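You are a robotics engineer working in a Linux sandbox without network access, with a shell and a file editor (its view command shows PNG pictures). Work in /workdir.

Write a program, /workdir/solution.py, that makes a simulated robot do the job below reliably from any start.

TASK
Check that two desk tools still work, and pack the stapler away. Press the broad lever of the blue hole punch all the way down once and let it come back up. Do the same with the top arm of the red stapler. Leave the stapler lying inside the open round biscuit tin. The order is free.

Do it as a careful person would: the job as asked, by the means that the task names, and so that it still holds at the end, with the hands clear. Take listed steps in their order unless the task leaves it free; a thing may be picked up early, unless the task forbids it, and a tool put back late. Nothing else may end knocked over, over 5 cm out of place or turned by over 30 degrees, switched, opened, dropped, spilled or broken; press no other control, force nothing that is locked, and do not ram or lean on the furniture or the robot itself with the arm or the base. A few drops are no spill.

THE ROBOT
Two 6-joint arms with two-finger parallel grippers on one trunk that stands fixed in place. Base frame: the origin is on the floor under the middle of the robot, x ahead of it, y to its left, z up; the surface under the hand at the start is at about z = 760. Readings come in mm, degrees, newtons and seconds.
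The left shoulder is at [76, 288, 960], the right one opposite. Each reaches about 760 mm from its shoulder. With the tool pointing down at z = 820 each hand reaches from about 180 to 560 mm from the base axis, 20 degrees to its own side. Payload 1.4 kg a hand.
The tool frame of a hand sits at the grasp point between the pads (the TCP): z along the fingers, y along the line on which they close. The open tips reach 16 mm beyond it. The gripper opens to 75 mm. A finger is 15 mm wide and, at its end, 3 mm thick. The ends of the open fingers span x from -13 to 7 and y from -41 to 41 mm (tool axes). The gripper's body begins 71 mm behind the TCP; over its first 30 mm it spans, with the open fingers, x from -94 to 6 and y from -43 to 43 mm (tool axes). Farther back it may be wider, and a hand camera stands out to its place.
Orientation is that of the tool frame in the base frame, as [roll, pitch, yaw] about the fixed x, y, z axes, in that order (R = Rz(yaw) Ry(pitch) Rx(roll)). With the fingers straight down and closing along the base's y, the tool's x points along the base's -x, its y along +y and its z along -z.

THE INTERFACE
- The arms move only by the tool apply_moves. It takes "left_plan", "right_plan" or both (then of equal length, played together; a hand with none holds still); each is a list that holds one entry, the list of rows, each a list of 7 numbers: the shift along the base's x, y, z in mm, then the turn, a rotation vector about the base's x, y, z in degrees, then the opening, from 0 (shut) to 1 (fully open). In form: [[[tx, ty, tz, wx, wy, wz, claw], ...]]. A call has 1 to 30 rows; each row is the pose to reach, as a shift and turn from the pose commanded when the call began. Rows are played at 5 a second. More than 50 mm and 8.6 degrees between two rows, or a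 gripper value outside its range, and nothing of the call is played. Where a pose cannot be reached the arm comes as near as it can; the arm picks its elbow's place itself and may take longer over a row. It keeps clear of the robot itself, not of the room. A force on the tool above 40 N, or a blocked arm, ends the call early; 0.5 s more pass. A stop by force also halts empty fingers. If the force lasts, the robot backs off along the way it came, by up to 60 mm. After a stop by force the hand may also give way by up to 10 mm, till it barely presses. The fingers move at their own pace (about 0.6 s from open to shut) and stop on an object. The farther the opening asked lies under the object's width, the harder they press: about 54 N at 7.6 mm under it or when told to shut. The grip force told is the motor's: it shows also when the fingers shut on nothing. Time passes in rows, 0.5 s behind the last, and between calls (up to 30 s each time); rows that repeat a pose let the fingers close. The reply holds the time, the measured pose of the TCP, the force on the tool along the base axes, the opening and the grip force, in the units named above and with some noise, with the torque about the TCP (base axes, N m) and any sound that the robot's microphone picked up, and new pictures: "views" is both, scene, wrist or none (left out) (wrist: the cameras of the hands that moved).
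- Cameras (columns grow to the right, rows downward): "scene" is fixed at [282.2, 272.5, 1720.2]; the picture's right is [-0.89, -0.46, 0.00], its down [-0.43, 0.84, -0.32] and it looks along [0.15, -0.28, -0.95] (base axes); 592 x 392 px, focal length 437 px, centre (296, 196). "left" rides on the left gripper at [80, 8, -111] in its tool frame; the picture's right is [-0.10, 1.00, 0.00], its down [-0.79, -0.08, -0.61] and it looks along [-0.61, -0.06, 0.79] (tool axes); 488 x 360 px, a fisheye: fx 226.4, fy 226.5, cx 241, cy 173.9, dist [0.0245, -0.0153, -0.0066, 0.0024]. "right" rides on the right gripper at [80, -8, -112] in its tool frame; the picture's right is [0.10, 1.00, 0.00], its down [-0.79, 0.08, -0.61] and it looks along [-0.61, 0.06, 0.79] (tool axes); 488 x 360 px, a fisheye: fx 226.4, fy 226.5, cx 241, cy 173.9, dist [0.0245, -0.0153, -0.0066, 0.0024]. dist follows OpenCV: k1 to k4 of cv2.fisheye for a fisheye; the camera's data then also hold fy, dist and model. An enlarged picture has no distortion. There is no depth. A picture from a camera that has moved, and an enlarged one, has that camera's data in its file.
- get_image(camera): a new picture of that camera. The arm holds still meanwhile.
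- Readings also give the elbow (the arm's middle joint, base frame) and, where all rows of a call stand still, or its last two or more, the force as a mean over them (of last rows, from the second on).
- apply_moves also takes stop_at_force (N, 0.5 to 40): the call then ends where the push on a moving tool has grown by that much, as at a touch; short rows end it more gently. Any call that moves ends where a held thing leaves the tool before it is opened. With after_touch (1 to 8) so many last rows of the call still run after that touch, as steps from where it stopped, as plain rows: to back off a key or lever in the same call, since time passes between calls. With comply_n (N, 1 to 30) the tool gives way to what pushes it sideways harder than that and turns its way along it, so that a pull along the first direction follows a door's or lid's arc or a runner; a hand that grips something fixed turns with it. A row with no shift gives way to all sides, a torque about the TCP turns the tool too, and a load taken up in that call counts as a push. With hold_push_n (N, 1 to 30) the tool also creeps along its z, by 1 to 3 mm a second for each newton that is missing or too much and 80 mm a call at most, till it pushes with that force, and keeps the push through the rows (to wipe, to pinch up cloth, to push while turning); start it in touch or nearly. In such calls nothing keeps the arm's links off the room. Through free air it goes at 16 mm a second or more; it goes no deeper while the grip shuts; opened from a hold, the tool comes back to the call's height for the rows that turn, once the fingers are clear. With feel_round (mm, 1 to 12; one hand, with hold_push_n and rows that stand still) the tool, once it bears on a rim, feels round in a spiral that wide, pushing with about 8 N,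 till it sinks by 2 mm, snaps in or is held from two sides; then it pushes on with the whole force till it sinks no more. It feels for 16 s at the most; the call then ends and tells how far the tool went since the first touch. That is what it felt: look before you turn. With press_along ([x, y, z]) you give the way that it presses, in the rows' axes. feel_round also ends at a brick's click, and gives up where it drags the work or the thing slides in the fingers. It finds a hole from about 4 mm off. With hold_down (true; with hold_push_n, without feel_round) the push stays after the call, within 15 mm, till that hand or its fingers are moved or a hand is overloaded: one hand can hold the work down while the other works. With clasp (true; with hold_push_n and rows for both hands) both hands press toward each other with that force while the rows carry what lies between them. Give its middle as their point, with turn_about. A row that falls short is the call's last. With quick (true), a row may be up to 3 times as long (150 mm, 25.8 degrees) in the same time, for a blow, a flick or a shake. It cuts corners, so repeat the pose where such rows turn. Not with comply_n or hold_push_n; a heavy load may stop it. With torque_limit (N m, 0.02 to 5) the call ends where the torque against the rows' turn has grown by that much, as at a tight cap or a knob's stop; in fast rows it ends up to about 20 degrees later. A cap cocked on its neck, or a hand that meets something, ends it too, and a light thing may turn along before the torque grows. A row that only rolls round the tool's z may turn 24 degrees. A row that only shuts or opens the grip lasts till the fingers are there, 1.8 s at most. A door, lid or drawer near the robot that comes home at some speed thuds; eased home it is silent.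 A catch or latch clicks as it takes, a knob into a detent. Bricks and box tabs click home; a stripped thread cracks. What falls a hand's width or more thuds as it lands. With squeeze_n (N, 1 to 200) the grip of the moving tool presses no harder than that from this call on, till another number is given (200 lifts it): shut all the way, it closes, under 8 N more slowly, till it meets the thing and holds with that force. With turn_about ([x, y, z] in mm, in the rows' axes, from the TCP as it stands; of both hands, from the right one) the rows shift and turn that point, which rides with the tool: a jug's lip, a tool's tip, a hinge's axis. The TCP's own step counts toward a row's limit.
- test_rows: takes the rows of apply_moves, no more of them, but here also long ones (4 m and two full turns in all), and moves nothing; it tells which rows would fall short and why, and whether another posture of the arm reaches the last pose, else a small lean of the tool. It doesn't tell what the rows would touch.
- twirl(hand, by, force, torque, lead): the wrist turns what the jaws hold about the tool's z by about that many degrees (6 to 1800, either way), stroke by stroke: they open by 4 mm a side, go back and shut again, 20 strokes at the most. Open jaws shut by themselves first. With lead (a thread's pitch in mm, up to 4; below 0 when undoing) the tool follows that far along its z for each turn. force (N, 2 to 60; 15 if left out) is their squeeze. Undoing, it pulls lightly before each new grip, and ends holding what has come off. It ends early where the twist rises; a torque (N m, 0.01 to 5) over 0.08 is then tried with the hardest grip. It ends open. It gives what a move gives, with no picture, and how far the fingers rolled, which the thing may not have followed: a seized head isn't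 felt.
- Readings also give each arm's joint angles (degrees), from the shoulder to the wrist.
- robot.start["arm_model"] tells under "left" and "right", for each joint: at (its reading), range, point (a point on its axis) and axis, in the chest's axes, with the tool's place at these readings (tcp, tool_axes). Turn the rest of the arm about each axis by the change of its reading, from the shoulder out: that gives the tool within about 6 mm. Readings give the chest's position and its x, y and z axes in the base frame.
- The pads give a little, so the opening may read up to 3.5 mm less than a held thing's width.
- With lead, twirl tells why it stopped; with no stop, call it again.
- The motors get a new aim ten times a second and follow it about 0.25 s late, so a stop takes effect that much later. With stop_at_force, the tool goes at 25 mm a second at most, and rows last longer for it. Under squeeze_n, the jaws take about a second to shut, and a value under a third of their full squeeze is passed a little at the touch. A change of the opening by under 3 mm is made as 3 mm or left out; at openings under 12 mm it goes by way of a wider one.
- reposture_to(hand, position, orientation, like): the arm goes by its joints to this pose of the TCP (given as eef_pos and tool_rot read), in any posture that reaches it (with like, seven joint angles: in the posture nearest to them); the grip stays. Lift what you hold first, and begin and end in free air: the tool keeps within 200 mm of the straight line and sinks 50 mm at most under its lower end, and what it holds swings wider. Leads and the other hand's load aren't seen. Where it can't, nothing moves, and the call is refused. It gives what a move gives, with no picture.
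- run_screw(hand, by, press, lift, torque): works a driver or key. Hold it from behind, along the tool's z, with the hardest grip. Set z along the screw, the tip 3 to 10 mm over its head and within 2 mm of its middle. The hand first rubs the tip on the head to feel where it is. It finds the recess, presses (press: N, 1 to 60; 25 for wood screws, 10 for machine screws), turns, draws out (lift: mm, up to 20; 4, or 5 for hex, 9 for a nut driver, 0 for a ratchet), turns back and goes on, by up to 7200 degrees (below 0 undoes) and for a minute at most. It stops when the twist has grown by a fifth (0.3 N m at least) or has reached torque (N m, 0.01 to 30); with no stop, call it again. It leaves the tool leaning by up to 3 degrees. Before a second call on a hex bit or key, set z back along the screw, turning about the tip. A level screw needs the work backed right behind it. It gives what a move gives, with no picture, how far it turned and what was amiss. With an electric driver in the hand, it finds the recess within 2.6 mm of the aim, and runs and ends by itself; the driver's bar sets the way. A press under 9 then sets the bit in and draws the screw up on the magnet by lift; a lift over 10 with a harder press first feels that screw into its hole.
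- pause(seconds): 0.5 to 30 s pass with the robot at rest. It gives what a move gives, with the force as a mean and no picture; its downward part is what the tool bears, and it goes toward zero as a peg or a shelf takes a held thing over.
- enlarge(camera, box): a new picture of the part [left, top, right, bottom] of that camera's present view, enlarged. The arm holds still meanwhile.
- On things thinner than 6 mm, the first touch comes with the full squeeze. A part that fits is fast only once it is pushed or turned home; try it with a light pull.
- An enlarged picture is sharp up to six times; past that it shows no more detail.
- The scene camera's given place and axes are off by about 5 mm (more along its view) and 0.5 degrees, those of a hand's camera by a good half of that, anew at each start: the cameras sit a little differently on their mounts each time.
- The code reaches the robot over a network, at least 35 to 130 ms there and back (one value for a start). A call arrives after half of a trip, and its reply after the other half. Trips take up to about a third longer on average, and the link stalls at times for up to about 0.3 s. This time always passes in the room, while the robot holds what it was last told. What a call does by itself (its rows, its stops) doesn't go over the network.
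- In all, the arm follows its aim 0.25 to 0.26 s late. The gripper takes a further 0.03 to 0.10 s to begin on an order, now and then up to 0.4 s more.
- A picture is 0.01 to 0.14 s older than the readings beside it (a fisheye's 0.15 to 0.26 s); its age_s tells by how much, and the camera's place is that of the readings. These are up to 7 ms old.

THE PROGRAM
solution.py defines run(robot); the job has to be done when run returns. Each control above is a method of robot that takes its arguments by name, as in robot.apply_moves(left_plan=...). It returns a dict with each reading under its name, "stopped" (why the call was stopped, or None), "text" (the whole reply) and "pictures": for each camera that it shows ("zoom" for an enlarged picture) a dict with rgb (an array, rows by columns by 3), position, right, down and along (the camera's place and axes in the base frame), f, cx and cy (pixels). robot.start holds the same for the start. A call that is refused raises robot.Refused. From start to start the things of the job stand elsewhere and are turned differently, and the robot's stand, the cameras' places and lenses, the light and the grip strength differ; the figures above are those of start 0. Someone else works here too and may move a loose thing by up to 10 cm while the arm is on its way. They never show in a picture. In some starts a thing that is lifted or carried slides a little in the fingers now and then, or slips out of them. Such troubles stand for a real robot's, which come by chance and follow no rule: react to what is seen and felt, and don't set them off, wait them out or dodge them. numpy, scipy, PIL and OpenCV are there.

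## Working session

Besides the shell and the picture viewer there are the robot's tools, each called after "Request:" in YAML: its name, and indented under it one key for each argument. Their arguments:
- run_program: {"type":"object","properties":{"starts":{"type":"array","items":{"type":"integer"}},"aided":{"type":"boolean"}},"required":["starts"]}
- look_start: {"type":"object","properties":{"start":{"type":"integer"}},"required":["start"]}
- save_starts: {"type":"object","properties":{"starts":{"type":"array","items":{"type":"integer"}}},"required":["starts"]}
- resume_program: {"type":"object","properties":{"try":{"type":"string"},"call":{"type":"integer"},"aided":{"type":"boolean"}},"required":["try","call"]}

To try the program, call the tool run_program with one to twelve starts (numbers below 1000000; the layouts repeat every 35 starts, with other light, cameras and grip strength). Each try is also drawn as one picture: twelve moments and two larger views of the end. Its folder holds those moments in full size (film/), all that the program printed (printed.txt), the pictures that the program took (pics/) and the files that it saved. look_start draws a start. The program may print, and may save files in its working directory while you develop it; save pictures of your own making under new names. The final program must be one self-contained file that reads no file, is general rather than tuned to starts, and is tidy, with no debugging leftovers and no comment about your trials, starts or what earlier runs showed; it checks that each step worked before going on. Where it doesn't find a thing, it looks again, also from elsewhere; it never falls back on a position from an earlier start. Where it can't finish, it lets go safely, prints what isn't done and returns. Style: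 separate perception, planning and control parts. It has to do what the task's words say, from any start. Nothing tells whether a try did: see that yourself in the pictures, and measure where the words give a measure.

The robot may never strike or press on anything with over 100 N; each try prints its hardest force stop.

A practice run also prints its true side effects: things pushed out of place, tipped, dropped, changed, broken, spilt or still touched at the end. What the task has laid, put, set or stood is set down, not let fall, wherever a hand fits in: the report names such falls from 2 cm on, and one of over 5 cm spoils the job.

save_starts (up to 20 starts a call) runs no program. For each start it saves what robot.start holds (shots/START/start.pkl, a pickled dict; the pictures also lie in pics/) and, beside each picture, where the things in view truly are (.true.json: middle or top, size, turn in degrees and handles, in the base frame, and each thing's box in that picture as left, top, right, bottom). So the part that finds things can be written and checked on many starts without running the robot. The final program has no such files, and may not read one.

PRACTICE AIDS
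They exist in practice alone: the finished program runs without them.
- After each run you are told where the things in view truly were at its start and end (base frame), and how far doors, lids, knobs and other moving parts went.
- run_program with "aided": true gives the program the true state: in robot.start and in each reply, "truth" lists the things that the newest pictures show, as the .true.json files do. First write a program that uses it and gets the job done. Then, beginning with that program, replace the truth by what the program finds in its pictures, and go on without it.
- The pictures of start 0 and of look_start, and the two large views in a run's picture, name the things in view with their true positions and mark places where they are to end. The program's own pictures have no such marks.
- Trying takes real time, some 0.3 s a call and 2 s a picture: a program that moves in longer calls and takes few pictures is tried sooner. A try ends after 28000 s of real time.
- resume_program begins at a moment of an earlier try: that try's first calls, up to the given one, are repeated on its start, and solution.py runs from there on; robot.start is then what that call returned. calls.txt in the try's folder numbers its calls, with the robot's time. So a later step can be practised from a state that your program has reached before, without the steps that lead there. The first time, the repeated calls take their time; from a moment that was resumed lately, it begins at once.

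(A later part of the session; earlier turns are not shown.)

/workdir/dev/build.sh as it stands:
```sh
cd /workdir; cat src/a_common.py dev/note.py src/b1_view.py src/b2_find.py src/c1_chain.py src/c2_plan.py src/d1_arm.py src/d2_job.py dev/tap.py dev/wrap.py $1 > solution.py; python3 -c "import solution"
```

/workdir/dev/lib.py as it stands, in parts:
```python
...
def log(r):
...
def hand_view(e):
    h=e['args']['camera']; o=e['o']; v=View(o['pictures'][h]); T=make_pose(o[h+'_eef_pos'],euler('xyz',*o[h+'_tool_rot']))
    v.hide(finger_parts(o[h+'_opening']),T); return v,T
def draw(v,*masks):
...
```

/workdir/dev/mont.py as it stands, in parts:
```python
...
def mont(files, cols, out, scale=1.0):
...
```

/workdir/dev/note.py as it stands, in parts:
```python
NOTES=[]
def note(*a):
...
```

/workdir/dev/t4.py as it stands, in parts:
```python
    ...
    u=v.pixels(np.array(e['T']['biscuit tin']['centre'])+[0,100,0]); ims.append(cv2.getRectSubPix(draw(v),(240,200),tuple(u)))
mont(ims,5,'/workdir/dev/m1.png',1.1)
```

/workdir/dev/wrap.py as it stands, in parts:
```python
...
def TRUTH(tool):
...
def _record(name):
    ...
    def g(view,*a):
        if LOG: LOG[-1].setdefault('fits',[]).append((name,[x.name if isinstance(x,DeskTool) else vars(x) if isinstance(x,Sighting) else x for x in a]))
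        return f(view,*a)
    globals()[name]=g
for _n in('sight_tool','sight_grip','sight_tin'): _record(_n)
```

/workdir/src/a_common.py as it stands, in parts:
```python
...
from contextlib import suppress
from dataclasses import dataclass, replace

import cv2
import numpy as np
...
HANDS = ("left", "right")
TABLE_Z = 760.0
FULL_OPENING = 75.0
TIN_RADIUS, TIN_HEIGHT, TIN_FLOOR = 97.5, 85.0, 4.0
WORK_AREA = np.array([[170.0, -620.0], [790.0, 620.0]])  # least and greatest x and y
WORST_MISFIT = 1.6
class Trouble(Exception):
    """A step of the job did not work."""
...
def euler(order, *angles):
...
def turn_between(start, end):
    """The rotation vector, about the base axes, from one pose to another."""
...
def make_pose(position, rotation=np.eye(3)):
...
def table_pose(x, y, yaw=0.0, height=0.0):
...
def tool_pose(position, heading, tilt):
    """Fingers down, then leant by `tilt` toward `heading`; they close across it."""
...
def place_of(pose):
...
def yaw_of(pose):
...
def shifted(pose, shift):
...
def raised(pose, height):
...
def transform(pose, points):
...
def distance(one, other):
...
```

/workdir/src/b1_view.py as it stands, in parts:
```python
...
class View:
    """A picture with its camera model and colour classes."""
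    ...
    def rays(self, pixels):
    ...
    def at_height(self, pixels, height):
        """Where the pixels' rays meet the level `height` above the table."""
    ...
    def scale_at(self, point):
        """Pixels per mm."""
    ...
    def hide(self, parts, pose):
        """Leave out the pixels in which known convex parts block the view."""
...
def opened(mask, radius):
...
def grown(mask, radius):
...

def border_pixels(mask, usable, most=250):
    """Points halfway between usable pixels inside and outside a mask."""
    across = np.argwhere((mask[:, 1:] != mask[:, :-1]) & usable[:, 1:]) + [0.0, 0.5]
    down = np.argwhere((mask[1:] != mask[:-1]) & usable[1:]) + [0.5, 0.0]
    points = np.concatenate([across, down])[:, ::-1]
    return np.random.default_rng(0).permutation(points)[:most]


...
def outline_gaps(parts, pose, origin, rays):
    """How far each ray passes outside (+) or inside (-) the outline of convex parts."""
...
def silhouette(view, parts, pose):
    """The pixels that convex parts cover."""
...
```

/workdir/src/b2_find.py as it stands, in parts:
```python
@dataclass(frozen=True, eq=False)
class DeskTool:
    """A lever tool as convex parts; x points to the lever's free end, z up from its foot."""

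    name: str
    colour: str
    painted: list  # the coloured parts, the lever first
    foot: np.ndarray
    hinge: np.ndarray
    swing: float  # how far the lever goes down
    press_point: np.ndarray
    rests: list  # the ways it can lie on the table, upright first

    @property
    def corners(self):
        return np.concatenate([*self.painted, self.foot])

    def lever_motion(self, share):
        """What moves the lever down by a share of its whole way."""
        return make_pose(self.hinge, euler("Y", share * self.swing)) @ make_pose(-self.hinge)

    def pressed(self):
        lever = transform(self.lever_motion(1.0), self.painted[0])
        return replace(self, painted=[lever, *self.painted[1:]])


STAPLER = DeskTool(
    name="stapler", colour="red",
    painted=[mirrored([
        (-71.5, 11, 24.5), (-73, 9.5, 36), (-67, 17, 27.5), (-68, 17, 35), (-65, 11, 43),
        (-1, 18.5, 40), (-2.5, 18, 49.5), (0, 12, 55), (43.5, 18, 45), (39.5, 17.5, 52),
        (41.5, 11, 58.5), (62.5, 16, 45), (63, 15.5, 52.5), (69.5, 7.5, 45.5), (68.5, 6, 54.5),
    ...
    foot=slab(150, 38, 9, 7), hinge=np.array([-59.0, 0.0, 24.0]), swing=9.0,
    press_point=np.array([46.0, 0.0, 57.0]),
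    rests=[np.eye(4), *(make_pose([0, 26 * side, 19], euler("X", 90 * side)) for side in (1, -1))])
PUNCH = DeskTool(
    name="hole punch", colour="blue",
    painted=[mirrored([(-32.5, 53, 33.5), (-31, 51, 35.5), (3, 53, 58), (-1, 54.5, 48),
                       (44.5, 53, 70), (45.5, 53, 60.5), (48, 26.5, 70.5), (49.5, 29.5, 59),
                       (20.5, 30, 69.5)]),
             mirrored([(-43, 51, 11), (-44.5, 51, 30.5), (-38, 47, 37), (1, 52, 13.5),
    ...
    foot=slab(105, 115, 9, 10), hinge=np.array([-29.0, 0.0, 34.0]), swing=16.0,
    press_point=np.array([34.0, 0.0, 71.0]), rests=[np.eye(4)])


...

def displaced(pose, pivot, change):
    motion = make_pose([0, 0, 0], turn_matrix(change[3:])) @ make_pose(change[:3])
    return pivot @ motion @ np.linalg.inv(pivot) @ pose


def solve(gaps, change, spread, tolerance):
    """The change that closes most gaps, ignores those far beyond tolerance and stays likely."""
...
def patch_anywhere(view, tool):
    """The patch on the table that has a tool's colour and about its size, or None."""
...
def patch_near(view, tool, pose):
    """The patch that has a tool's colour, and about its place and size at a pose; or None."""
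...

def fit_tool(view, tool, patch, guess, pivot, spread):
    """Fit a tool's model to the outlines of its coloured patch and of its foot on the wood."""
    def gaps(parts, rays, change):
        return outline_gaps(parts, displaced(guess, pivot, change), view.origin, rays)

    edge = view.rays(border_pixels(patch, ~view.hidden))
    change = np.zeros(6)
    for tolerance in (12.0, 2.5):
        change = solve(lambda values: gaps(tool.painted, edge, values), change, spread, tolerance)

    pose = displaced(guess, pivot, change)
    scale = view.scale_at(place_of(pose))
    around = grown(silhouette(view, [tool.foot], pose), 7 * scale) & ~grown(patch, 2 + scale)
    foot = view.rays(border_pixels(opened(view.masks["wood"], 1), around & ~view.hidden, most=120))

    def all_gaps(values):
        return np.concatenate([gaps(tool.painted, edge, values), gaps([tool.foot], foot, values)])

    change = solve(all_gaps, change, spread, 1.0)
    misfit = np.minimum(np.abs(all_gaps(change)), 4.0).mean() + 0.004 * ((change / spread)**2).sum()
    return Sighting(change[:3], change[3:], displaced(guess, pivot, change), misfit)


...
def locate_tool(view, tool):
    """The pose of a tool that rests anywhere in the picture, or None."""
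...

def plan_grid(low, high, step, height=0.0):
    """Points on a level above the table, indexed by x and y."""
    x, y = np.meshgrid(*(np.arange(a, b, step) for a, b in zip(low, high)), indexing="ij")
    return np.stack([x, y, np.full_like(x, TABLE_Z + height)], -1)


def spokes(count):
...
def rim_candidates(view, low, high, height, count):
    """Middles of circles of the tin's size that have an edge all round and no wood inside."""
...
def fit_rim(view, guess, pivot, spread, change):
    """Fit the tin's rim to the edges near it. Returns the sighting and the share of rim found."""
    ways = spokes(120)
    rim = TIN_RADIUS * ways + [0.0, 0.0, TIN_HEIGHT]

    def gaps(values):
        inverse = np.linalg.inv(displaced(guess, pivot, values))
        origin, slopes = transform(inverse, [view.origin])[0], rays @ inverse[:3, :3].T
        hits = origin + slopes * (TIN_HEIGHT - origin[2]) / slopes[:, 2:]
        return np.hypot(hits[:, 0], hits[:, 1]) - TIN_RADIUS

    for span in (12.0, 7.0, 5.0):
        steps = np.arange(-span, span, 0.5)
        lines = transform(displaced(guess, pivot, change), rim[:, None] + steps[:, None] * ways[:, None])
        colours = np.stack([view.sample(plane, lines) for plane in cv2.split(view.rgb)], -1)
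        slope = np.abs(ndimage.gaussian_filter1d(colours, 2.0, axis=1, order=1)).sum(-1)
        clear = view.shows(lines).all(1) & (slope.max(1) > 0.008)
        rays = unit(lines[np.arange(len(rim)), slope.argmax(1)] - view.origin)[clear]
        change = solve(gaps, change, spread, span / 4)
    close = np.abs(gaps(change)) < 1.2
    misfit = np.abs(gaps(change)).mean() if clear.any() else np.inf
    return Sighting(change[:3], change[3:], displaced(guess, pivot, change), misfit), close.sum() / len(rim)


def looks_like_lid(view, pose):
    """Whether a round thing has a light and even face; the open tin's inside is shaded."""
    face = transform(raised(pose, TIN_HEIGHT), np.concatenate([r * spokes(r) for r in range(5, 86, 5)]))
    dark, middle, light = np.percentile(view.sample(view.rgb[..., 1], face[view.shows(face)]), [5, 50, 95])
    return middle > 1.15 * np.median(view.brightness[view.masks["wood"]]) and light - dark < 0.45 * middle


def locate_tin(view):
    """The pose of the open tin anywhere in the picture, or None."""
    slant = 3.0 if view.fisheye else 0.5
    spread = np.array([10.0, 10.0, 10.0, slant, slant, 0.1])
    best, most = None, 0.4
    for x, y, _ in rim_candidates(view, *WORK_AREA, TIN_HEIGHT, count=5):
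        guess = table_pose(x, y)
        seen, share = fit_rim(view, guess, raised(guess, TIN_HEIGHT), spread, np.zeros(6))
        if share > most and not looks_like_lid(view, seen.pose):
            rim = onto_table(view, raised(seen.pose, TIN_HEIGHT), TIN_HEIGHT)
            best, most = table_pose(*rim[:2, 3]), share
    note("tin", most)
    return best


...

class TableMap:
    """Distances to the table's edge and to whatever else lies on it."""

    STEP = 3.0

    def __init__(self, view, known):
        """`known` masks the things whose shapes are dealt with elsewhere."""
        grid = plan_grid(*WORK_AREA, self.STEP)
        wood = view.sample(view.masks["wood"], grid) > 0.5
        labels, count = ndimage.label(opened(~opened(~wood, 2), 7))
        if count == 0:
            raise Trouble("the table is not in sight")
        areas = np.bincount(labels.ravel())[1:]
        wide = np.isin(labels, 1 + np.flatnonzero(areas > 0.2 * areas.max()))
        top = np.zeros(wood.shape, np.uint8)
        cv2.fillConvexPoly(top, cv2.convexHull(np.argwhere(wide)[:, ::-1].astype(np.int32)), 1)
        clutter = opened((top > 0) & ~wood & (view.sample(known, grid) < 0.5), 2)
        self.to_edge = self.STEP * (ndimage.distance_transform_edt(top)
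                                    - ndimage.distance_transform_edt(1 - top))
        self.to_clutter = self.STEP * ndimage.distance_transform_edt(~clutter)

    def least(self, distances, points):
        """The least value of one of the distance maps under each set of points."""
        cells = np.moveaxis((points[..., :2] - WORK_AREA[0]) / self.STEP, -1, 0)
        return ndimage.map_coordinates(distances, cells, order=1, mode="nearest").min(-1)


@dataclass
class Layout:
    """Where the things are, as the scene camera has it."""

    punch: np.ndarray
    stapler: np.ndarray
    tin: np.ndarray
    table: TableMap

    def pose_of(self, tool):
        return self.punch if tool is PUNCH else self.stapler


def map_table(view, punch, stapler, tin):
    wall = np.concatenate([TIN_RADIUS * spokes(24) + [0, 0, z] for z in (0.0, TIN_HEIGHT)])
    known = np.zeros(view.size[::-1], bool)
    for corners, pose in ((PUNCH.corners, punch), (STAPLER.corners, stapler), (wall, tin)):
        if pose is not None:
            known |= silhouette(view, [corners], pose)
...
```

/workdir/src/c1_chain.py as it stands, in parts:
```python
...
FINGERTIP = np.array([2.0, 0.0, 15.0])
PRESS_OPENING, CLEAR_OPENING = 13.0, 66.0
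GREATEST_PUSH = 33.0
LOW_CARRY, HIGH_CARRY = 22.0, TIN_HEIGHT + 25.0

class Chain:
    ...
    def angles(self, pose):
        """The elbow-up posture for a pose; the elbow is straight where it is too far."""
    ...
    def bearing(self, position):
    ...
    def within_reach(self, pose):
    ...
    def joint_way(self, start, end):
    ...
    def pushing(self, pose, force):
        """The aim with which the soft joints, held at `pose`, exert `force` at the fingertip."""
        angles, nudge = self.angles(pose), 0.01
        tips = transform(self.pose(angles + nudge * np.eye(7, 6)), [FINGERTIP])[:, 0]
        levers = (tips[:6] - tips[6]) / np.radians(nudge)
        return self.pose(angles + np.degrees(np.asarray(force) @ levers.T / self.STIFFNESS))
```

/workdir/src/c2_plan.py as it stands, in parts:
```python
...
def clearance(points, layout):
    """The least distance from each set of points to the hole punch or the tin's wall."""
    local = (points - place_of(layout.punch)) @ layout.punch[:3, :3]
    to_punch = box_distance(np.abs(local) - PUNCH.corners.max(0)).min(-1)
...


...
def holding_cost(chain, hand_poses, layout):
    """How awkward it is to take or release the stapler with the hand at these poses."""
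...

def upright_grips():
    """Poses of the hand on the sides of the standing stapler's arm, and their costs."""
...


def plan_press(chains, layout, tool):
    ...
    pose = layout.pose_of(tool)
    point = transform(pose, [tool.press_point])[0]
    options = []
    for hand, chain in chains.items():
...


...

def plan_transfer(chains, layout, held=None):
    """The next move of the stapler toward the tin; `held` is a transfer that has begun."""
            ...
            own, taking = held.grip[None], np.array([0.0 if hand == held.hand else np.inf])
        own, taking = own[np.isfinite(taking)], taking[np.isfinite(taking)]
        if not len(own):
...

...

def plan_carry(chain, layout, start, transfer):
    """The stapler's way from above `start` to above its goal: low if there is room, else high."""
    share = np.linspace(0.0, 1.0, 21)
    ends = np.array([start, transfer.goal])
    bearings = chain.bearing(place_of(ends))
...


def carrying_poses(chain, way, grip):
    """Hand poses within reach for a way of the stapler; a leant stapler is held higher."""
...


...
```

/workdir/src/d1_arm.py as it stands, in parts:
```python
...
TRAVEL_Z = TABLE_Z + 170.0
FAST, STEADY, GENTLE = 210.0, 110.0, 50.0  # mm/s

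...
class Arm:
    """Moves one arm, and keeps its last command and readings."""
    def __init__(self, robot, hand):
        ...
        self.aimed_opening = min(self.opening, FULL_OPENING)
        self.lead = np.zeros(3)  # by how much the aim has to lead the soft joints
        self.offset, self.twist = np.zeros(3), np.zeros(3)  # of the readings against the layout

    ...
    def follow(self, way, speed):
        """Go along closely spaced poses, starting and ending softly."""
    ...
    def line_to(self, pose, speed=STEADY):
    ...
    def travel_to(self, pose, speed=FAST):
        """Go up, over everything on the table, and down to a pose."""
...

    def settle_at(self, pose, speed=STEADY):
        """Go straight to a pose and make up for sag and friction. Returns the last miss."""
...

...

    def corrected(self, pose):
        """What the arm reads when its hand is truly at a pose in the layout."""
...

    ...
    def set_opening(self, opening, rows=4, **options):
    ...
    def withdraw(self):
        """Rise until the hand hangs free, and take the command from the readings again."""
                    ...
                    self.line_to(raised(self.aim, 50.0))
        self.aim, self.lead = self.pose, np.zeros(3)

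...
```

```bash
cd /workdir && cat > dev/t7.py <<'E'
import sys,glob,re
for f in sorted(sum([glob.glob('/workdir/runs/%s*/notes.txt'%a) for a in sys.argv[1:]],[])):
    out=[];cur=[];L=open(f).read().split('\n')
    for i,l in enumerate(L):
        if ' push ' in l:
            w=l.split(); cur.append('%.0f'%float(w[3])+('*' if 'thud' in L[i-1] else '')+('!' if w[-1] in('16.00','9.00') else ''))
        elif cur and 'sight' in l:
            out.append(' '.join(cur)+' up %s/%s'%(l.split()[-1],L[i+1].split()[-1])); cur=[]
    print(f[14:25],' || '.join(out))
E
python3 dev/t7.py 008 007_start[24]
```

```text
007_start2/ 1 7 16 23*! 25! up 0.53/0.77
007_start4/ 1 8 16 19*! 20! up 0.58/0.83 || -1 2 9 14*! 15! up 0.23/0.32
008_start0/ 3 10 19 23*! 26! up 0.48/1.12 || -3 4 11 17*! 21! up 0.27/0.41
008_start10 3 9 17 22*! 25! up 0.50/0.90 || -4 1 10 15*! 16! up 0.81/1.32
008_start11 2 9 16 20*! 23! up 0.38/0.73 || -2 2 8 14*! 16! up 0.20/0.28
008_start12 3 10 18* 19! up 0.39/0.80 || 0 4 10 15*! 17! up 0.25/0.28
008_start3/ 8 14 21 25*! 26! up 0.34/1.00 || 7 12 19 23*! 23! up 0.84/1.33
008_start5/ 3 11 19*! 21! up 0.31/0.78 || -1 4 11 16*! 18! up 0.90/1.36
008_start6/ 1 8 15 21*! 22! up 0.54/1.01 || -1 3 8 16*! 18! up 0.21/0.27
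008_start7/ 4 15 22*! 23! up 0.65/1.08 || 2 7 16 19*! 20! up 0.85/1.36
008_start8/ 2 9 17 21*! 23! up 0.33/0.77 || -2 3 9 14*! 16! up 0.80/1.31
008_start9/ -4 3 11 16*! 16! up 0.35/0.83 || -6 -2 3 9 11*! 14! 15! up 0.90/1.35
```

```bash
cd /workdir && cat > dev/t3.py <<'E'
from lib import *
ims=[]; F=[]
for r in ['008/10','008/11','008/8','008/9']:
    L=log(r); e=[e for e in L if e['name']=='enlarge'][-1]
    v=View(e['o']['pictures']['zoom']); p=locate_tool(v,STAPLER); print(S.NOTES[-1])
    ims.append(cv2.resize(draw(v,patch_anywhere(v,STAPLER),v.masks['wood']),(330,330)))
    for h in HANDS:
        P=[(e['o'][h+'_grip_force']>20,e['o'][h+'_mean force'][2]) for e,n in zip(L,L[1:]) if e['name']=='pause' and n['args'].get('camera')==h]; F+=P
F=np.array(F); print(F[F[:,0]>0,1],F[F[:,0]==0,1].mean())
mont(ims,4,'/workdir/dev/m1.png',1)
E
cd dev && python3 t3.py
```

```text
 -1 locate stapler [1.71 1.45 2.22 2.53 2.45 2.20]
 -1 locate stapler [0.32 0.92 2.61 2.19 2.16 2.70]
 -1 locate stapler [0.68 0.26 2.62 2.66 2.80 2.40]
 -1 locate stapler [0.85 0.26 2.24 3.09 3.05 2.23]
[-2.3 -1.6 -2.6 -0.4 -0.3 -1.9 -3.1 -4.5 -3.5 -3.8 -1.9 -1.5 -4.5 -2.1 -1.2 -2.1 -2.6 -4.3 -3.6 -3.2 -1.7 -2. ] 0.7040425531914892
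```

View /workdir/dev/m1.png

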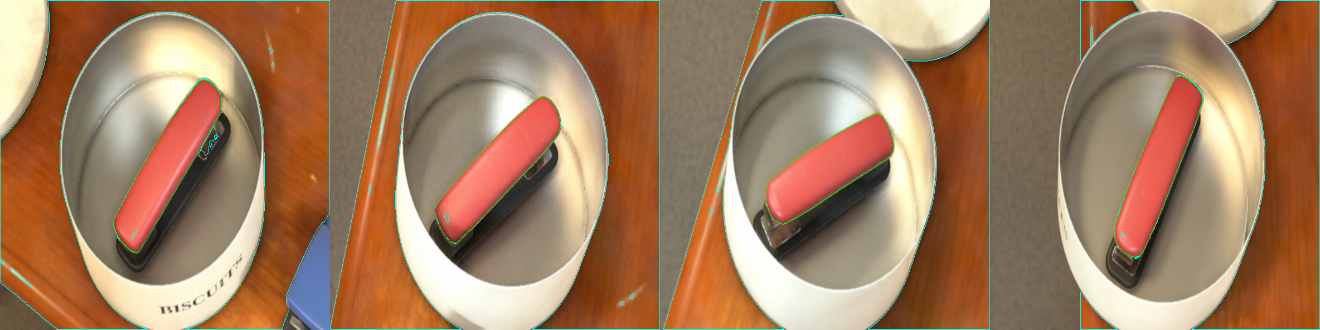

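```bash
cd /workdir && python3 - <<'E'
def sub(s,a,b,n=1):
    assert s.count(a)>=1,a
    return s.replace(a,b)
def cut(s,a,b,new):
    i=s.index(a); j=s.index(b,i) if b else len(s); return s[:i]+new+s[j:]

s=open('src/b1_view.py').read()
s=sub(s,'''def border_pixels(''','''def without_specks(mask, least_area):
    labels, _ = ndimage.label(mask)
    return mask & (np.bincount(labels.ravel())[labels] >= least_area)


def border_pixels(''')
open('src/b1_view.py','w').write(s)

s=open('src/b2_find.py').read()
s=sub(s,"    rests: list  # the ways it can lie on the table, upright first\n","    upright: bool = True\n")
s=sub(s,'''        return replace(self, painted=[lever, *self.painted[1:]])
''','''        return replace(self, painted=[lever, *self.painted[1:]])

    def fallen(self, fall):
        return replace(self, painted=[transform(fall, part) for part in self.painted],
                       foot=transform(fall, self.foot), upright=False)
''')
s=cut(s,"    press_point=np.array([46.0","PUNCH = ",'''    press_point=np.array([46.0, 0.0, 57.0]))

''')
s=sub(s,''', rests=[np.eye(4)])
''',''')

WAYS_TO_LIE = {
    PUNCH: [PUNCH],
    STAPLER: [STAPLER, *(STAPLER.fallen(make_pose([0, 26 * side, 19], euler("X", 90 * side)))
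                         for side in (1, -1))],
}


@dataclass
class Placed:
    """A tool where it stands or lies."""

    tool: DeskTool
    pose: np.ndarray
''')
s=cut(s,'@dataclass\nclass Sighting','def displaced','''@dataclass
class Sighting:
    """Where a picture shows a thing, against a guess."""

    change: np.ndarray  # a shift, then a rotation vector about a pivot
    pose: np.ndarray
    misfit: float


''')
s=cut(s,'def fit_tool','def plan_grid','''def fit_tool(view, tool, patch, guess, pivot, spread, change):
    """Fit a tool's model to the outlines of its coloured patch and of its foot on the wood.

    The misfit is the mean distance left between the outlines.
    """
    def gaps(parts, rays, values):
        return outline_gaps(parts, displaced(guess, pivot, values), view.origin, rays)

    edge = view.rays(border_pixels(patch, ~view.hidden))
    for tolerance in (2.5,) if change.any() else (12.0, 2.5):
        change = solve(lambda values: gaps(tool.painted, edge, values), change, spread, tolerance)

    pose = displaced(guess, pivot, change)
    scale = view.scale_at(place_of(pose))
    around = grown(silhouette(view, [tool.foot], pose), 7 * scale) & ~grown(patch, 2 + scale)
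    wood = without_specks(opened(view.masks["wood"], 1), (25 * scale)**2)
    foot = view.rays(border_pixels(wood, around & ~view.hidden, most=120))

    def all_gaps(values):
        return np.concatenate([gaps(tool.painted, edge, values), gaps([tool.foot], foot, values)])

    change = solve(all_gaps, change, spread, 1.0)
    misfit = np.minimum(np.abs(all_gaps(change)), 4.0).mean() + 0.004 * ((change / spread)**2).sum()
    return Sighting(change, displaced(guess, pivot, change), misfit)


def onto_table(view, pose, height=0.0):
    """Slide a pose along the line of sight until it is `height` above the table."""
    return make_pose(view.at_height(view.pixels(place_of(pose)), height), pose[:3, :3])


def locate_tool(view, kind):
    """A tool that rests anywhere in the picture, or None."""
    patch = patch_anywhere(view, kind)
    if patch is None:
        return None
    pixels = np.argwhere(patch)[:, ::-1]
    _, (length, width), angle = cv2.minAreaRect(view.at_height(pixels, 45.0)[:, :2].astype(np.float32))
    yaws = angle + 90.0 * (width > length) + np.arange(0, 360, 180 if kind is STAPLER else 90)
    slant = 3.0 if view.fisheye else 0.6
    spread = np.array([30.0, 30.0, 10.0, slant, slant, 20.0])
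    best, least = None, WORST_MISFIT
    for tool, yaw in product(WAYS_TO_LIE[kind], yaws):
        middle = np.concatenate(tool.painted).mean(0)
        x, y, _ = view.at_height(pixels.mean(0), middle[2])
        guess = table_pose(x, y, yaw) @ make_pose(-middle * [1, 1, 0])
        seen = fit_tool(view, tool, patch, guess, table_pose(x, y), spread, NO_CHANGE)
        note("  locate", tool.name, seen.misfit)
        if seen.misfit < least:
            pose = onto_table(view, seen.pose)
            best, least = Placed(tool, table_pose(*pose[:2, 3], yaw_of(pose))), seen.misfit
    return best


def sight_tool(view, expected, pivot, spread, change=NO_CHANGE):
    """Where a hand's camera sees a tool that is expected at a pose, or None."""
    patch = patch_near(view, expected.tool, displaced(expected.pose, pivot, change))
    if patch is None:
        return None
    seen = fit_tool(view, expected.tool, patch, expected.pose, pivot, spread, change)
    note("sight", expected.tool.name, seen.change, seen.misfit)
    return seen if seen.misfit < WORST_MISFIT else None


''')
s=sub(s,'''def displaced(pose''','''NO_CHANGE = np.zeros(6)
RESTING_SPREAD = np.array([20.0, 20.0, 6.0, 3.0, 3.0, 6.0])  # likely changes, in base axes
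HELD_SPREAD = np.array([6.0, 3.0, 6.0, 2.0, 6.0, 2.0])  # in tool axes


def displaced(pose''')
s=sub(s,'''    """Fit the tin's rim to the edges near it. Returns the sighting and the share of rim found."""''','''    """Fit the tin's rim to the edges near it. The misfit is the share of the rim not found."""''')
s=cut(s,"    close = np.abs(gaps(change)) < 1.2","def looks_like_lid",'''    found = (np.abs(gaps(change)) < 1.2).sum() / len(rim)
    return Sighting(change, displaced(guess, pivot, change), 1.0 - found)


''')
s=cut(s,"    best, most = None, 0.4","class TableMap",'''    best, least = None, 0.6
    for x, y, _ in rim_candidates(view, *WORK_AREA, TIN_HEIGHT, count=5):
        guess = table_pose(x, y)
        seen = fit_rim(view, guess, raised(guess, TIN_HEIGHT), spread, NO_CHANGE)
        if seen.misfit < least and not looks_like_lid(view, seen.pose):
            rim = onto_table(view, raised(seen.pose, TIN_HEIGHT), TIN_HEIGHT)
            best, least = table_pose(*rim[:2, 3]), seen.misfit
    note("  locate tin", least)
    return best


def sight_tin(view, expected, pivot, change=NO_CHANGE):
    """Where a hand's camera sees the tin that is expected at a pose, or None."""
    middle = expected[:2, 3]
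    starts = [change] if change.any() else [
        np.array([x - middle[0], y - middle[1], rise, 0.0, 0.0, 0.0]) for rise in (-10.0, 0.0, 10.0)
        for x, y, _ in rim_candidates(view, middle - 50, middle + 50, TIN_HEIGHT + rise, count=2)]
    spread = np.array([20.0, 20.0, 7.0, 2.5, 2.5, 0.1])
    seen = min((fit_rim(view, expected, pivot, spread, start) for start in starts),
               key=lambda fit: fit.misfit)
    note("sight tin", seen.change, seen.misfit)
    return seen if seen.misfit < 0.72 else None


''')
s=cut(s,'@dataclass\nclass Layout',None,'''class Layout:
    """Where the things of the job are, and where the table is bare."""

    def __init__(self, scene, punch, stapler, tin):
        self.punch, self.stapler, self.tin = punch, stapler, tin
        wall = np.concatenate([TIN_RADIUS * spokes(24) + [0, 0, z] for z in (0.0, TIN_HEIGHT)])
        known = silhouette(scene, [wall], tin)
        for placed in (punch, stapler):
            known |= silhouette(scene, [placed.tool.corners], placed.pose)
        self.table = TableMap(scene, grown(known, 3))

    def stapler_in_tin(self):
        corners = transform(self.stapler.pose, self.stapler.tool.corners) - place_of(self.tin)
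        return np.hypot(corners[:, 0], corners[:, 1]).max() < TIN_RADIUS + 10.0


''')
open('src/b2_find.py','w').write(s)

s=open('src/a_common.py').read()
s=sub(s,"from dataclasses import dataclass, replace\n","from dataclasses import dataclass, replace\nfrom itertools import product\n")
open('src/a_common.py','w').write(s)

s=open('src/c1_chain.py').read()
s=sub(s,"22.0, TIN_HEIGHT + 25.0","25.0, TIN_HEIGHT + 38.0")
s=cut(s,"        angles, nudge = self.angles(pose), 0.01",None,'''        angles, nudge = self.angles(pose), 0.01
        tips = transform(self.pose(angles[..., None, :] + nudge * np.eye(7, 6)), [FINGERTIP])[..., 0, :]
        levers = (tips[..., :6, :] - tips[..., 6:, :]) / np.radians(nudge)
        return self.pose(angles + np.degrees(levers @ np.asarray(force) / self.STIFFNESS))


''')
open('src/c1_chain.py','w').write(s)

s=open('src/c2_plan.py').read()
s=sub(s,"(points - place_of(layout.punch)) @ layout.punch[:3, :3]","(points - place_of(layout.punch.pose)) @ layout.punch.pose[:3, :3]")
s=cut(s,"def upright_grips","    options = []",'''def stapler_grips(stapler):
    """Poses of the hand astride the stapler near its middle, and their costs."""
    along, heading, tilt = (values.ravel() for values in np.meshgrid(
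        [-15.0, 0.0, 15.0] if stapler.upright else [-15.0], [0.0, 180.0], np.arange(-14.0, 36.0, 7.0)))
    height = 34.0 + 0.13 * along if stapler.upright else np.full_like(along, 22.0)
    grips = tool_pose(np.column_stack([along, 0 * along, height]), heading, tilt)
    return grips, ((tilt - 7.0) / 20.0)**2 + (along / 15.0)**2


def plan_press(chains, layout, placed):
    """The hand, and its pose as it first touches the lever."""
    tool, pose = placed.tool, placed.pose
    if not tool.upright:
        raise Trouble(f"the {tool.name} lies on its side")
    point = transform(pose, [tool.press_point])[0]
''')
s=cut(s,"def plan_transfer","        own, taking = own[np.isfinite",'''def plan_transfer(chains, layout):
    """The next move of the stapler toward the tin."""
    grips, grip_costs = stapler_grips(layout.stapler.tool)
    options = []
    for hand, chain in chains.items():
        taking = grip_costs + holding_cost(chain, layout.stapler.pose @ grips, layout)
''')
s=sub(s,"own, taking = own[np.isfinite","own, taking = grips[np.isfinite")
s=sub(s,'''def plan_carry(chain, layout, start, transfer):
    """The stapler's way from above `start` to above its goal: low if there is room, else high."""
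    share = np.linspace(0.0, 1.0, 21)
''','''def plan_carry(chain, layout, transfer):
    """The stapler's way from above its place to above its goal: low if there is room, else high."""
    start, share = layout.stapler.pose, np.linspace(0.0, 1.0, 21)
''')
s=cut(s,"def carrying_poses",None,'''def carrying_poses(chain, stapler, way, grip):
    """Hand poses within reach for a way of the stapler; a leant stapler is held higher."""
    hands = chain.within_reach(way @ grip)
    wanted, lowest = (transform(poses, stapler.corners)[..., 2].min(-1)
                      for poses in (way, hands @ np.linalg.inv(grip)))
    return raised(hands, np.maximum(wanted - lowest, 0.0))


''')
open('src/c2_plan.py','w').write(s)

s=open('src/d1_arm.py').read()
s=sub(s,'''FAST, STEADY''','''STAPLER_WEIGHT = 3.0
FAST, STEADY''')
s=sub(s,'''        self.lead = np.zeros(3)  # by how much the aim has to lead the soft joints
''','''        self.load = 0.0
        self.lead = np.zeros(3)  # by how much the aim has to lead the soft joints
''')
s=cut(s,"    def settle_at","    def corrected",'''    def aim_for(self, pose, push=0.0):
        """The command that holds the soft joints at a pose under their load and a downward push."""
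        held = self.chain.within_reach(shifted(pose, self.lead))
        return self.chain.pushing(held, [0.0, 0.0, self.load - push])

    def settle_at(self, pose, speed=STEADY):
        """Go straight to a pose and make up for sag and friction."""
        for _ in range(3):
            self.line_to(self.aim_for(pose), speed)
            miss = place_of(pose) - place_of(self.pose)
            note("  miss", miss, self.lead)
            if (np.abs(miss) < [2.0, 2.0, 3.5]).all():
                return
            self.lead = np.clip(self.lead + 0.8 * miss, -14.0, 14.0)
        if np.linalg.norm(miss) > 15.0:
            raise Trouble(f"something is in the {self.hand} hand's way")

    def align(self, sighting):
        """Take over what the hand's camera has shown about the errors of the readings."""
        self.offset = sighting.change[:3]
        self.twist = euler("Z", -self.chain.bearing(place_of(self.pose))) @ sighting.change[3:]

''')
s=sub(s,'''    @property
    def opening(self):''','''    @property
    def pivot(self):
        return make_pose(place_of(self.pose))

    @property
    def opening(self):''')
s=sub(s,"self.aim, self.lead = self.pose, np.zeros(3)","self.aim, self.lead, self.load = self.pose, np.zeros(3), 0.0")
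open('src/d1_arm.py','w').write(s)
E
cat > src/d2_job.py <<'E'
class Approach:
    """Guides a hand to a resting tool by its camera, and notices if the tool is moved."""

    def __init__(self, arm, placed, leeway):
        self.arm, self.placed, self.leeway = arm, placed, leeway
        self.change = NO_CHANGE

    def look(self):
        seen = sight_tool(self.arm.view(), self.placed, self.arm.pivot, RESTING_SPREAD, self.change)
        limit = 12.0 if self.change.any() else self.leeway
        if (seen is None or np.linalg.norm((seen.change - self.change)[:2]) > limit
                or abs(seen.change[5]) > self.leeway / 4):
            raise Trouble(f"the {self.placed.tool.name} is not where it was")
        self.change = seen.change
        return seen

    def hover(self, target, height, opening=CLEAR_OPENING):
        """Bring the open hand to `height` above a target. Returns the target as the arm reads it."""
        self.arm.set_opening(opening)
        self.arm.travel_to(raised(target, height + 15.0))
        for _ in range(2):
            self.arm.align(self.look())
            self.arm.settle_at(raised(self.arm.corrected(target), height))
        return self.arm.corrected(target)

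    def lever_is_up(self):
        view, down = self.arm.view(), replace(self.placed, tool=self.placed.tool.pressed())
        up, down = (sight_tool(view, placed, self.arm.pivot, RESTING_SPREAD, self.change)
                    for placed in (self.placed, down))
        return down is None or (up is not None and down.misfit > 0.8 * up.misfit)


def push_lever(arm, placed, touch):
    """Push harder step by step until the lever is at its stop, then let it up.

    Returns whether it was heard or felt to go its whole way.
    """
    motions = placed.pose @ placed.tool.lever_motion(np.linspace(0.0, 1.0, 9))
    arc = transform(motions, [placed.tool.press_point])[:, 0]
    arc -= arc[0]
    stroke = -arc[-1, 2]

    def push(force, depth):
        shift = [*(np.interp(depth, -arc[:, 2], arc[:, axis]) for axis in (0, 1)), -depth]
        arm.follow(arm.chain.joint_way(arm.aim, arm.aim_for(shifted(touch, shift), force)), GENTLE)
        return touch[2, 3] - arm.pose[2, 3]

    depth, heard, felt = push(2.0, 0.0), False, False
    for force in np.linspace(6.0, GREATEST_PUSH, 7):
        depth = push(force, min(depth, stroke + 10.0))
        note("  push", force, depth, np.array(arm.reply[arm.hand + "_force"]), (place_of(arm.pose) - place_of(touch))[:2], turn_between(touch, arm.pose), TRUTH(placed.tool))
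        if heard or depth > stroke + 22.0:
            break
        heard = depth > 0.5 * stroke and "thud" in arm.reply["text"]
        felt = depth > stroke and arm.upward_force > GREATEST_PUSH - 7.0
    push(3.0, 0.0)
    return heard or felt


class Carry:
    """Takes the stapler, carries it and sets it down, watching how it sits in the fingers."""

    def __init__(self, arm, layout, transfer):
        self.arm, self.layout, self.transfer = arm, layout, transfer
        self.stapler = layout.stapler.tool
        self.grip = transfer.grip
        self.first_seen = self.last_seen = None  # the stapler in the tool frame

    def run(self, leeway):
        self.take(leeway)
        origin = self.arm.pose @ np.linalg.inv(self.grip)
        try:
            self.bring()
            if self.transfer.into_tin:
                self.enter_tin()
            self.set_down(self.hand_at(self.transfer.goal))
        except Trouble as trouble:
            note("TROUBLE in carry", trouble, self.arm.opening, TRUTH(None))
            if self.holding():
                self.arm.travel_to(self.arm.aim_for(raised(origin @ self.grip, 2 * LOW_CARRY)), STEADY)
                self.set_down(origin @ self.grip)
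            raise

    def holding(self):
        return 25.0 < self.arm.opening < 60.0 and self.arm.aimed_opening < 25.0

    def take(self, leeway):
        arm, upright = self.arm, self.stapler.upright
        approach = Approach(arm, self.layout.stapler, leeway)
        target = approach.hover(self.layout.stapler.pose @ self.grip, 55.0,
                                CLEAR_OPENING if upright else FULL_OPENING)
        arm.settle_at(target, GENTLE)
        approach.look()
        # A hard grip on a stapler that lies on its side would work its lever.
        arm.set_opening(44.0 if upright else 60.0, rows=2)
        arm.set_opening(0.0, rows=5, squeeze_n=200 if upright else 18)
        note("closed", arm.opening, place_of(arm.pose) - place_of(target), turn_between(target, arm.pose))
        self.check_grip()
        arm.load = STAPLER_WEIGHT

    def check_grip(self):
        """Follow any slide of the stapler in the fingers. Returns the view past it."""
        view, hand = self.arm.view(), self.arm.pose
        if not self.holding():
            raise Trouble("the stapler is not in the fingers")
        expected = hand @ (np.linalg.inv(self.grip) if self.last_seen is None else self.last_seen)
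        seen = sight_tool(view, Placed(self.stapler, expected), hand, HELD_SPREAD)
        if seen is None:
            raise Trouble("the stapler does not sit well in the fingers")
        self.last_seen = np.linalg.inv(hand) @ seen.pose
        if self.first_seen is None:
            self.first_seen = self.last_seen
        grip = self.transfer.grip @ self.first_seen @ np.linalg.inv(self.last_seen)
        slide = transform(self.grip @ np.linalg.inv(grip), self.stapler.corners) - self.stapler.corners
        note("held", np.linalg.norm(slide, axis=1).max(), self.arm.opening, TRUTH(None))
        if np.linalg.norm(slide, axis=1).max() > 7.0:
            self.grip = grip
        view.hide([self.stapler.corners], seen.pose)
        return view

    def hand_at(self, poses):
        return self.arm.corrected(carrying_poses(self.arm.chain, self.stapler, poses, self.grip))

    def hold_at(self, pose, speed=STEADY):
        self.arm.settle_at(self.hand_at(pose), speed)
        return self.check_grip()

    def bring(self):
        arm = self.arm
        way = plan_carry(arm.chain, self.layout, self.transfer)
        lifted = raised(self.layout.stapler.pose, LOW_CARRY)
        self.hold_at(lifted, GENTLE)
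        if distance(lifted, way[0]) > 1.0:
            self.hold_at(way[0])
        arm.follow(arm.chain.within_reach(arm.aim_for(self.hand_at(way))), STEADY)
        arm.settle_at(self.hand_at(way[-1]))

    def enter_tin(self):
        """Centre the stapler over the tin, and lower it past the rim while the tin stays put."""
        arm, change = self.arm, NO_CHANGE
        for height in (HIGH_CARRY - 10.0, TIN_HEIGHT + 10.0, TIN_HEIGHT - 30.0):
            seen = sight_tin(self.check_grip(), self.layout.tin, arm.pivot, change)
            if seen is None or (change.any() and np.linalg.norm((seen.change - change)[:2]) > 15.0):
                raise Trouble("the tin is not where it was")
            change = seen.change
            arm.offset = change[:3]
            arm.settle_at(self.hand_at(raised(self.transfer.goal, height)), GENTLE)

    def set_down(self, rest):
        """Let the surface take the stapler's weight, then release it and rise."""
        arm = self.arm
        arm.settle_at(raised(rest, 14.0), GENTLE)
        stalls = 0
        while stalls < 2:
            height = arm.pose[2, 3] - rest[2, 3]
            if height < -35.0:
                raise Trouble("nothing bears the stapler")
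            arm.line_to(arm.aim_for(raised(rest, height), STAPLER_WEIGHT + 2.0 * stalls), GENTLE)
            stalls = stalls + 1 if arm.pose[2, 3] - rest[2, 3] > height - 3.0 else 0
            note("  lower", height, arm.pose[2, 3] - rest[2, 3], arm.upward_force, TRUTH(None))
        arm.load, width = 0.0, arm.opening
        arm.line_to(arm.aim_for(raised(rest, height)), GENTLE)
        arm.set_opening(width + 9.0, rows=3)
        arm.set_opening(min(width + 24.0, FULL_OPENING), rows=2)
        note("released", TRUTH(None))
        arm.line_to(arm.aim_for(raised(rest, 70.0)), 70.0)


class Job:
    """Carries out the task, checking each step and repeating those that fail."""

    ATTEMPTS = 5

    def __init__(self, robot):
        self.robot = robot
        self.arms = {hand: Arm(robot, hand) for hand in HANDS}
        self.chains = {hand: arm.chain for hand, arm in self.arms.items()}
        self.came_back = {}  # for each tool that has been pressed

    def close_up(self, scene, kind):
        """Locate a tool in an enlarged part of the scene picture."""
        patch = patch_anywhere(scene, kind)
        if patch is None:
            return None
        middle = np.argwhere(patch).mean(0)[::-1]
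        half = 110.0 * scene.scale_at(scene.at_height(middle, 45.0))
        box = np.concatenate([np.maximum(middle - half, 0), np.minimum(middle + half, scene.size)])
        reply = self.robot.enlarge(camera="scene", box=box.astype(int).tolist())
        return locate_tool(View(reply["pictures"]["zoom"]), kind)

    def lookouts(self):
        """Views of the table from above, by each hand's camera in turn."""
        for arm in self.arms.values():
            for pose in plan_lookouts(arm.chain):
                arm.travel_to(pose)
                yield arm.view()
            arm.park()

    def survey(self):
        """Find the things with the scene camera, and with the hands' cameras those it misses."""
        self.park()
        scene = View(self.robot.get_image(camera="scene")["pictures"]["scene"])
        punch, stapler, tin = self.close_up(scene, PUNCH), self.close_up(scene, STAPLER), locate_tin(scene)
        views = self.lookouts()
        while punch is None or stapler is None or tin is None:
            view = next(views, None)
            if view is None:
                raise Trouble("the hole punch, the stapler or the tin is nowhere to be seen")
            punch = punch or locate_tool(view, PUNCH)
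            stapler = stapler or locate_tool(view, STAPLER)
            tin = locate_tin(view) if tin is None else tin
        self.park()
        note("survey", [np.r_[p[:2, 3], yaw_of(p)] for p in (punch.pose, stapler.pose, tin)], stapler.tool.upright)
        return Layout(scene, punch, stapler, tin)

    def park(self):
        for arm in self.arms.values():
            arm.park()

    def press(self, kind, leeway):
        """Press a tool's lever, unless that has been done. Returns whether it came back up."""
        if kind not in self.came_back:
            layout = self.survey()
            placed = layout.punch if kind is PUNCH else layout.stapler
            hand, touch = plan_press(self.chains, layout, placed)
            arm = self.arms[hand]
            approach = Approach(arm, placed, leeway)
            touch = approach.hover(touch, 25.0)
            arm.set_opening(PRESS_OPENING)
            arm.settle_at(raised(touch, 10.0), GENTLE)
            approach.look()
            if not push_lever(arm, placed, touch):
                raise Trouble(f"the {kind.name} did not go all the way down")
            self.came_back[kind] = True
            arm.line_to(raised(touch, 45.0))
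            arm.set_opening(CLEAR_OPENING)
            self.came_back[kind] = approach.lever_is_up()
        return self.came_back[kind]

    def pack(self, leeway):
        """Move the stapler until it is seen in the tin."""
        for _ in range(4):
            layout = self.survey()
            if layout.stapler_in_tin():
                return True
            transfer = plan_transfer(self.chains, layout)
            Carry(self.arms[transfer.hand], layout, transfer).run(leeway)
        raise Trouble("the stapler is still not in the tin")

    def clear_hands(self):
        for arm in self.arms.values():
            with suppress(Trouble, self.robot.Refused):
                arm.set_opening(CLEAR_OPENING)
            arm.withdraw()

    def attempt(self, step, *arguments):
        """Try a step a few times, trusting the hand's camera more each time."""
        for failures in range(self.ATTEMPTS):
            try:
                return step(*arguments, leeway=36.0 + 10.0 * failures)
            except (Trouble, self.robot.Refused) as trouble:
                print(f"Setback: {trouble}.")
                note("SETBACK", trouble)
                self.clear_hands()
        return False


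def run(robot):
    job = Job(robot)
    results = {
        "pressing the hole punch and letting it come back up": job.attempt(job.press, PUNCH),
        "pressing the stapler and letting it come back up": job.attempt(job.press, STAPLER),
        "putting the stapler into the tin": job.attempt(job.pack),
    }
    with suppress(Trouble, robot.Refused):
        job.park()
    undone = [step for step, done in results.items() if not done]
    print("Not done: " + "; ".join(undone) + "." if undone else "Done.")
E
cat >> src/c2_plan.py <<'E'
def plan_lookouts(chain):
    """Poses from which a hand's camera overlooks its half of the table."""
    side = np.sign(chain.base[1])
    places = np.array([(x, side * y, TABLE_Z + 210.0) for x, y in ((400, 260), (400, 90), (490, 170))])
    return chain.within_reach(tool_pose(places, chain.bearing(places), 0.0))


E
python3 - <<'E'
s=open('/workdir/dev/wrap.py').read()
s=s.replace("x.name if isinstance(x,DeskTool) else vars(x) if isinstance(x,Sighting) else x","(x.tool.name,x.tool.upright,x.pose) if isinstance(x,Placed) else x").replace("'sight_grip',","")
open('/workdir/dev/wrap.py','w').write(s)
E
sh dev/build.sh
```

```text
(no output)
```

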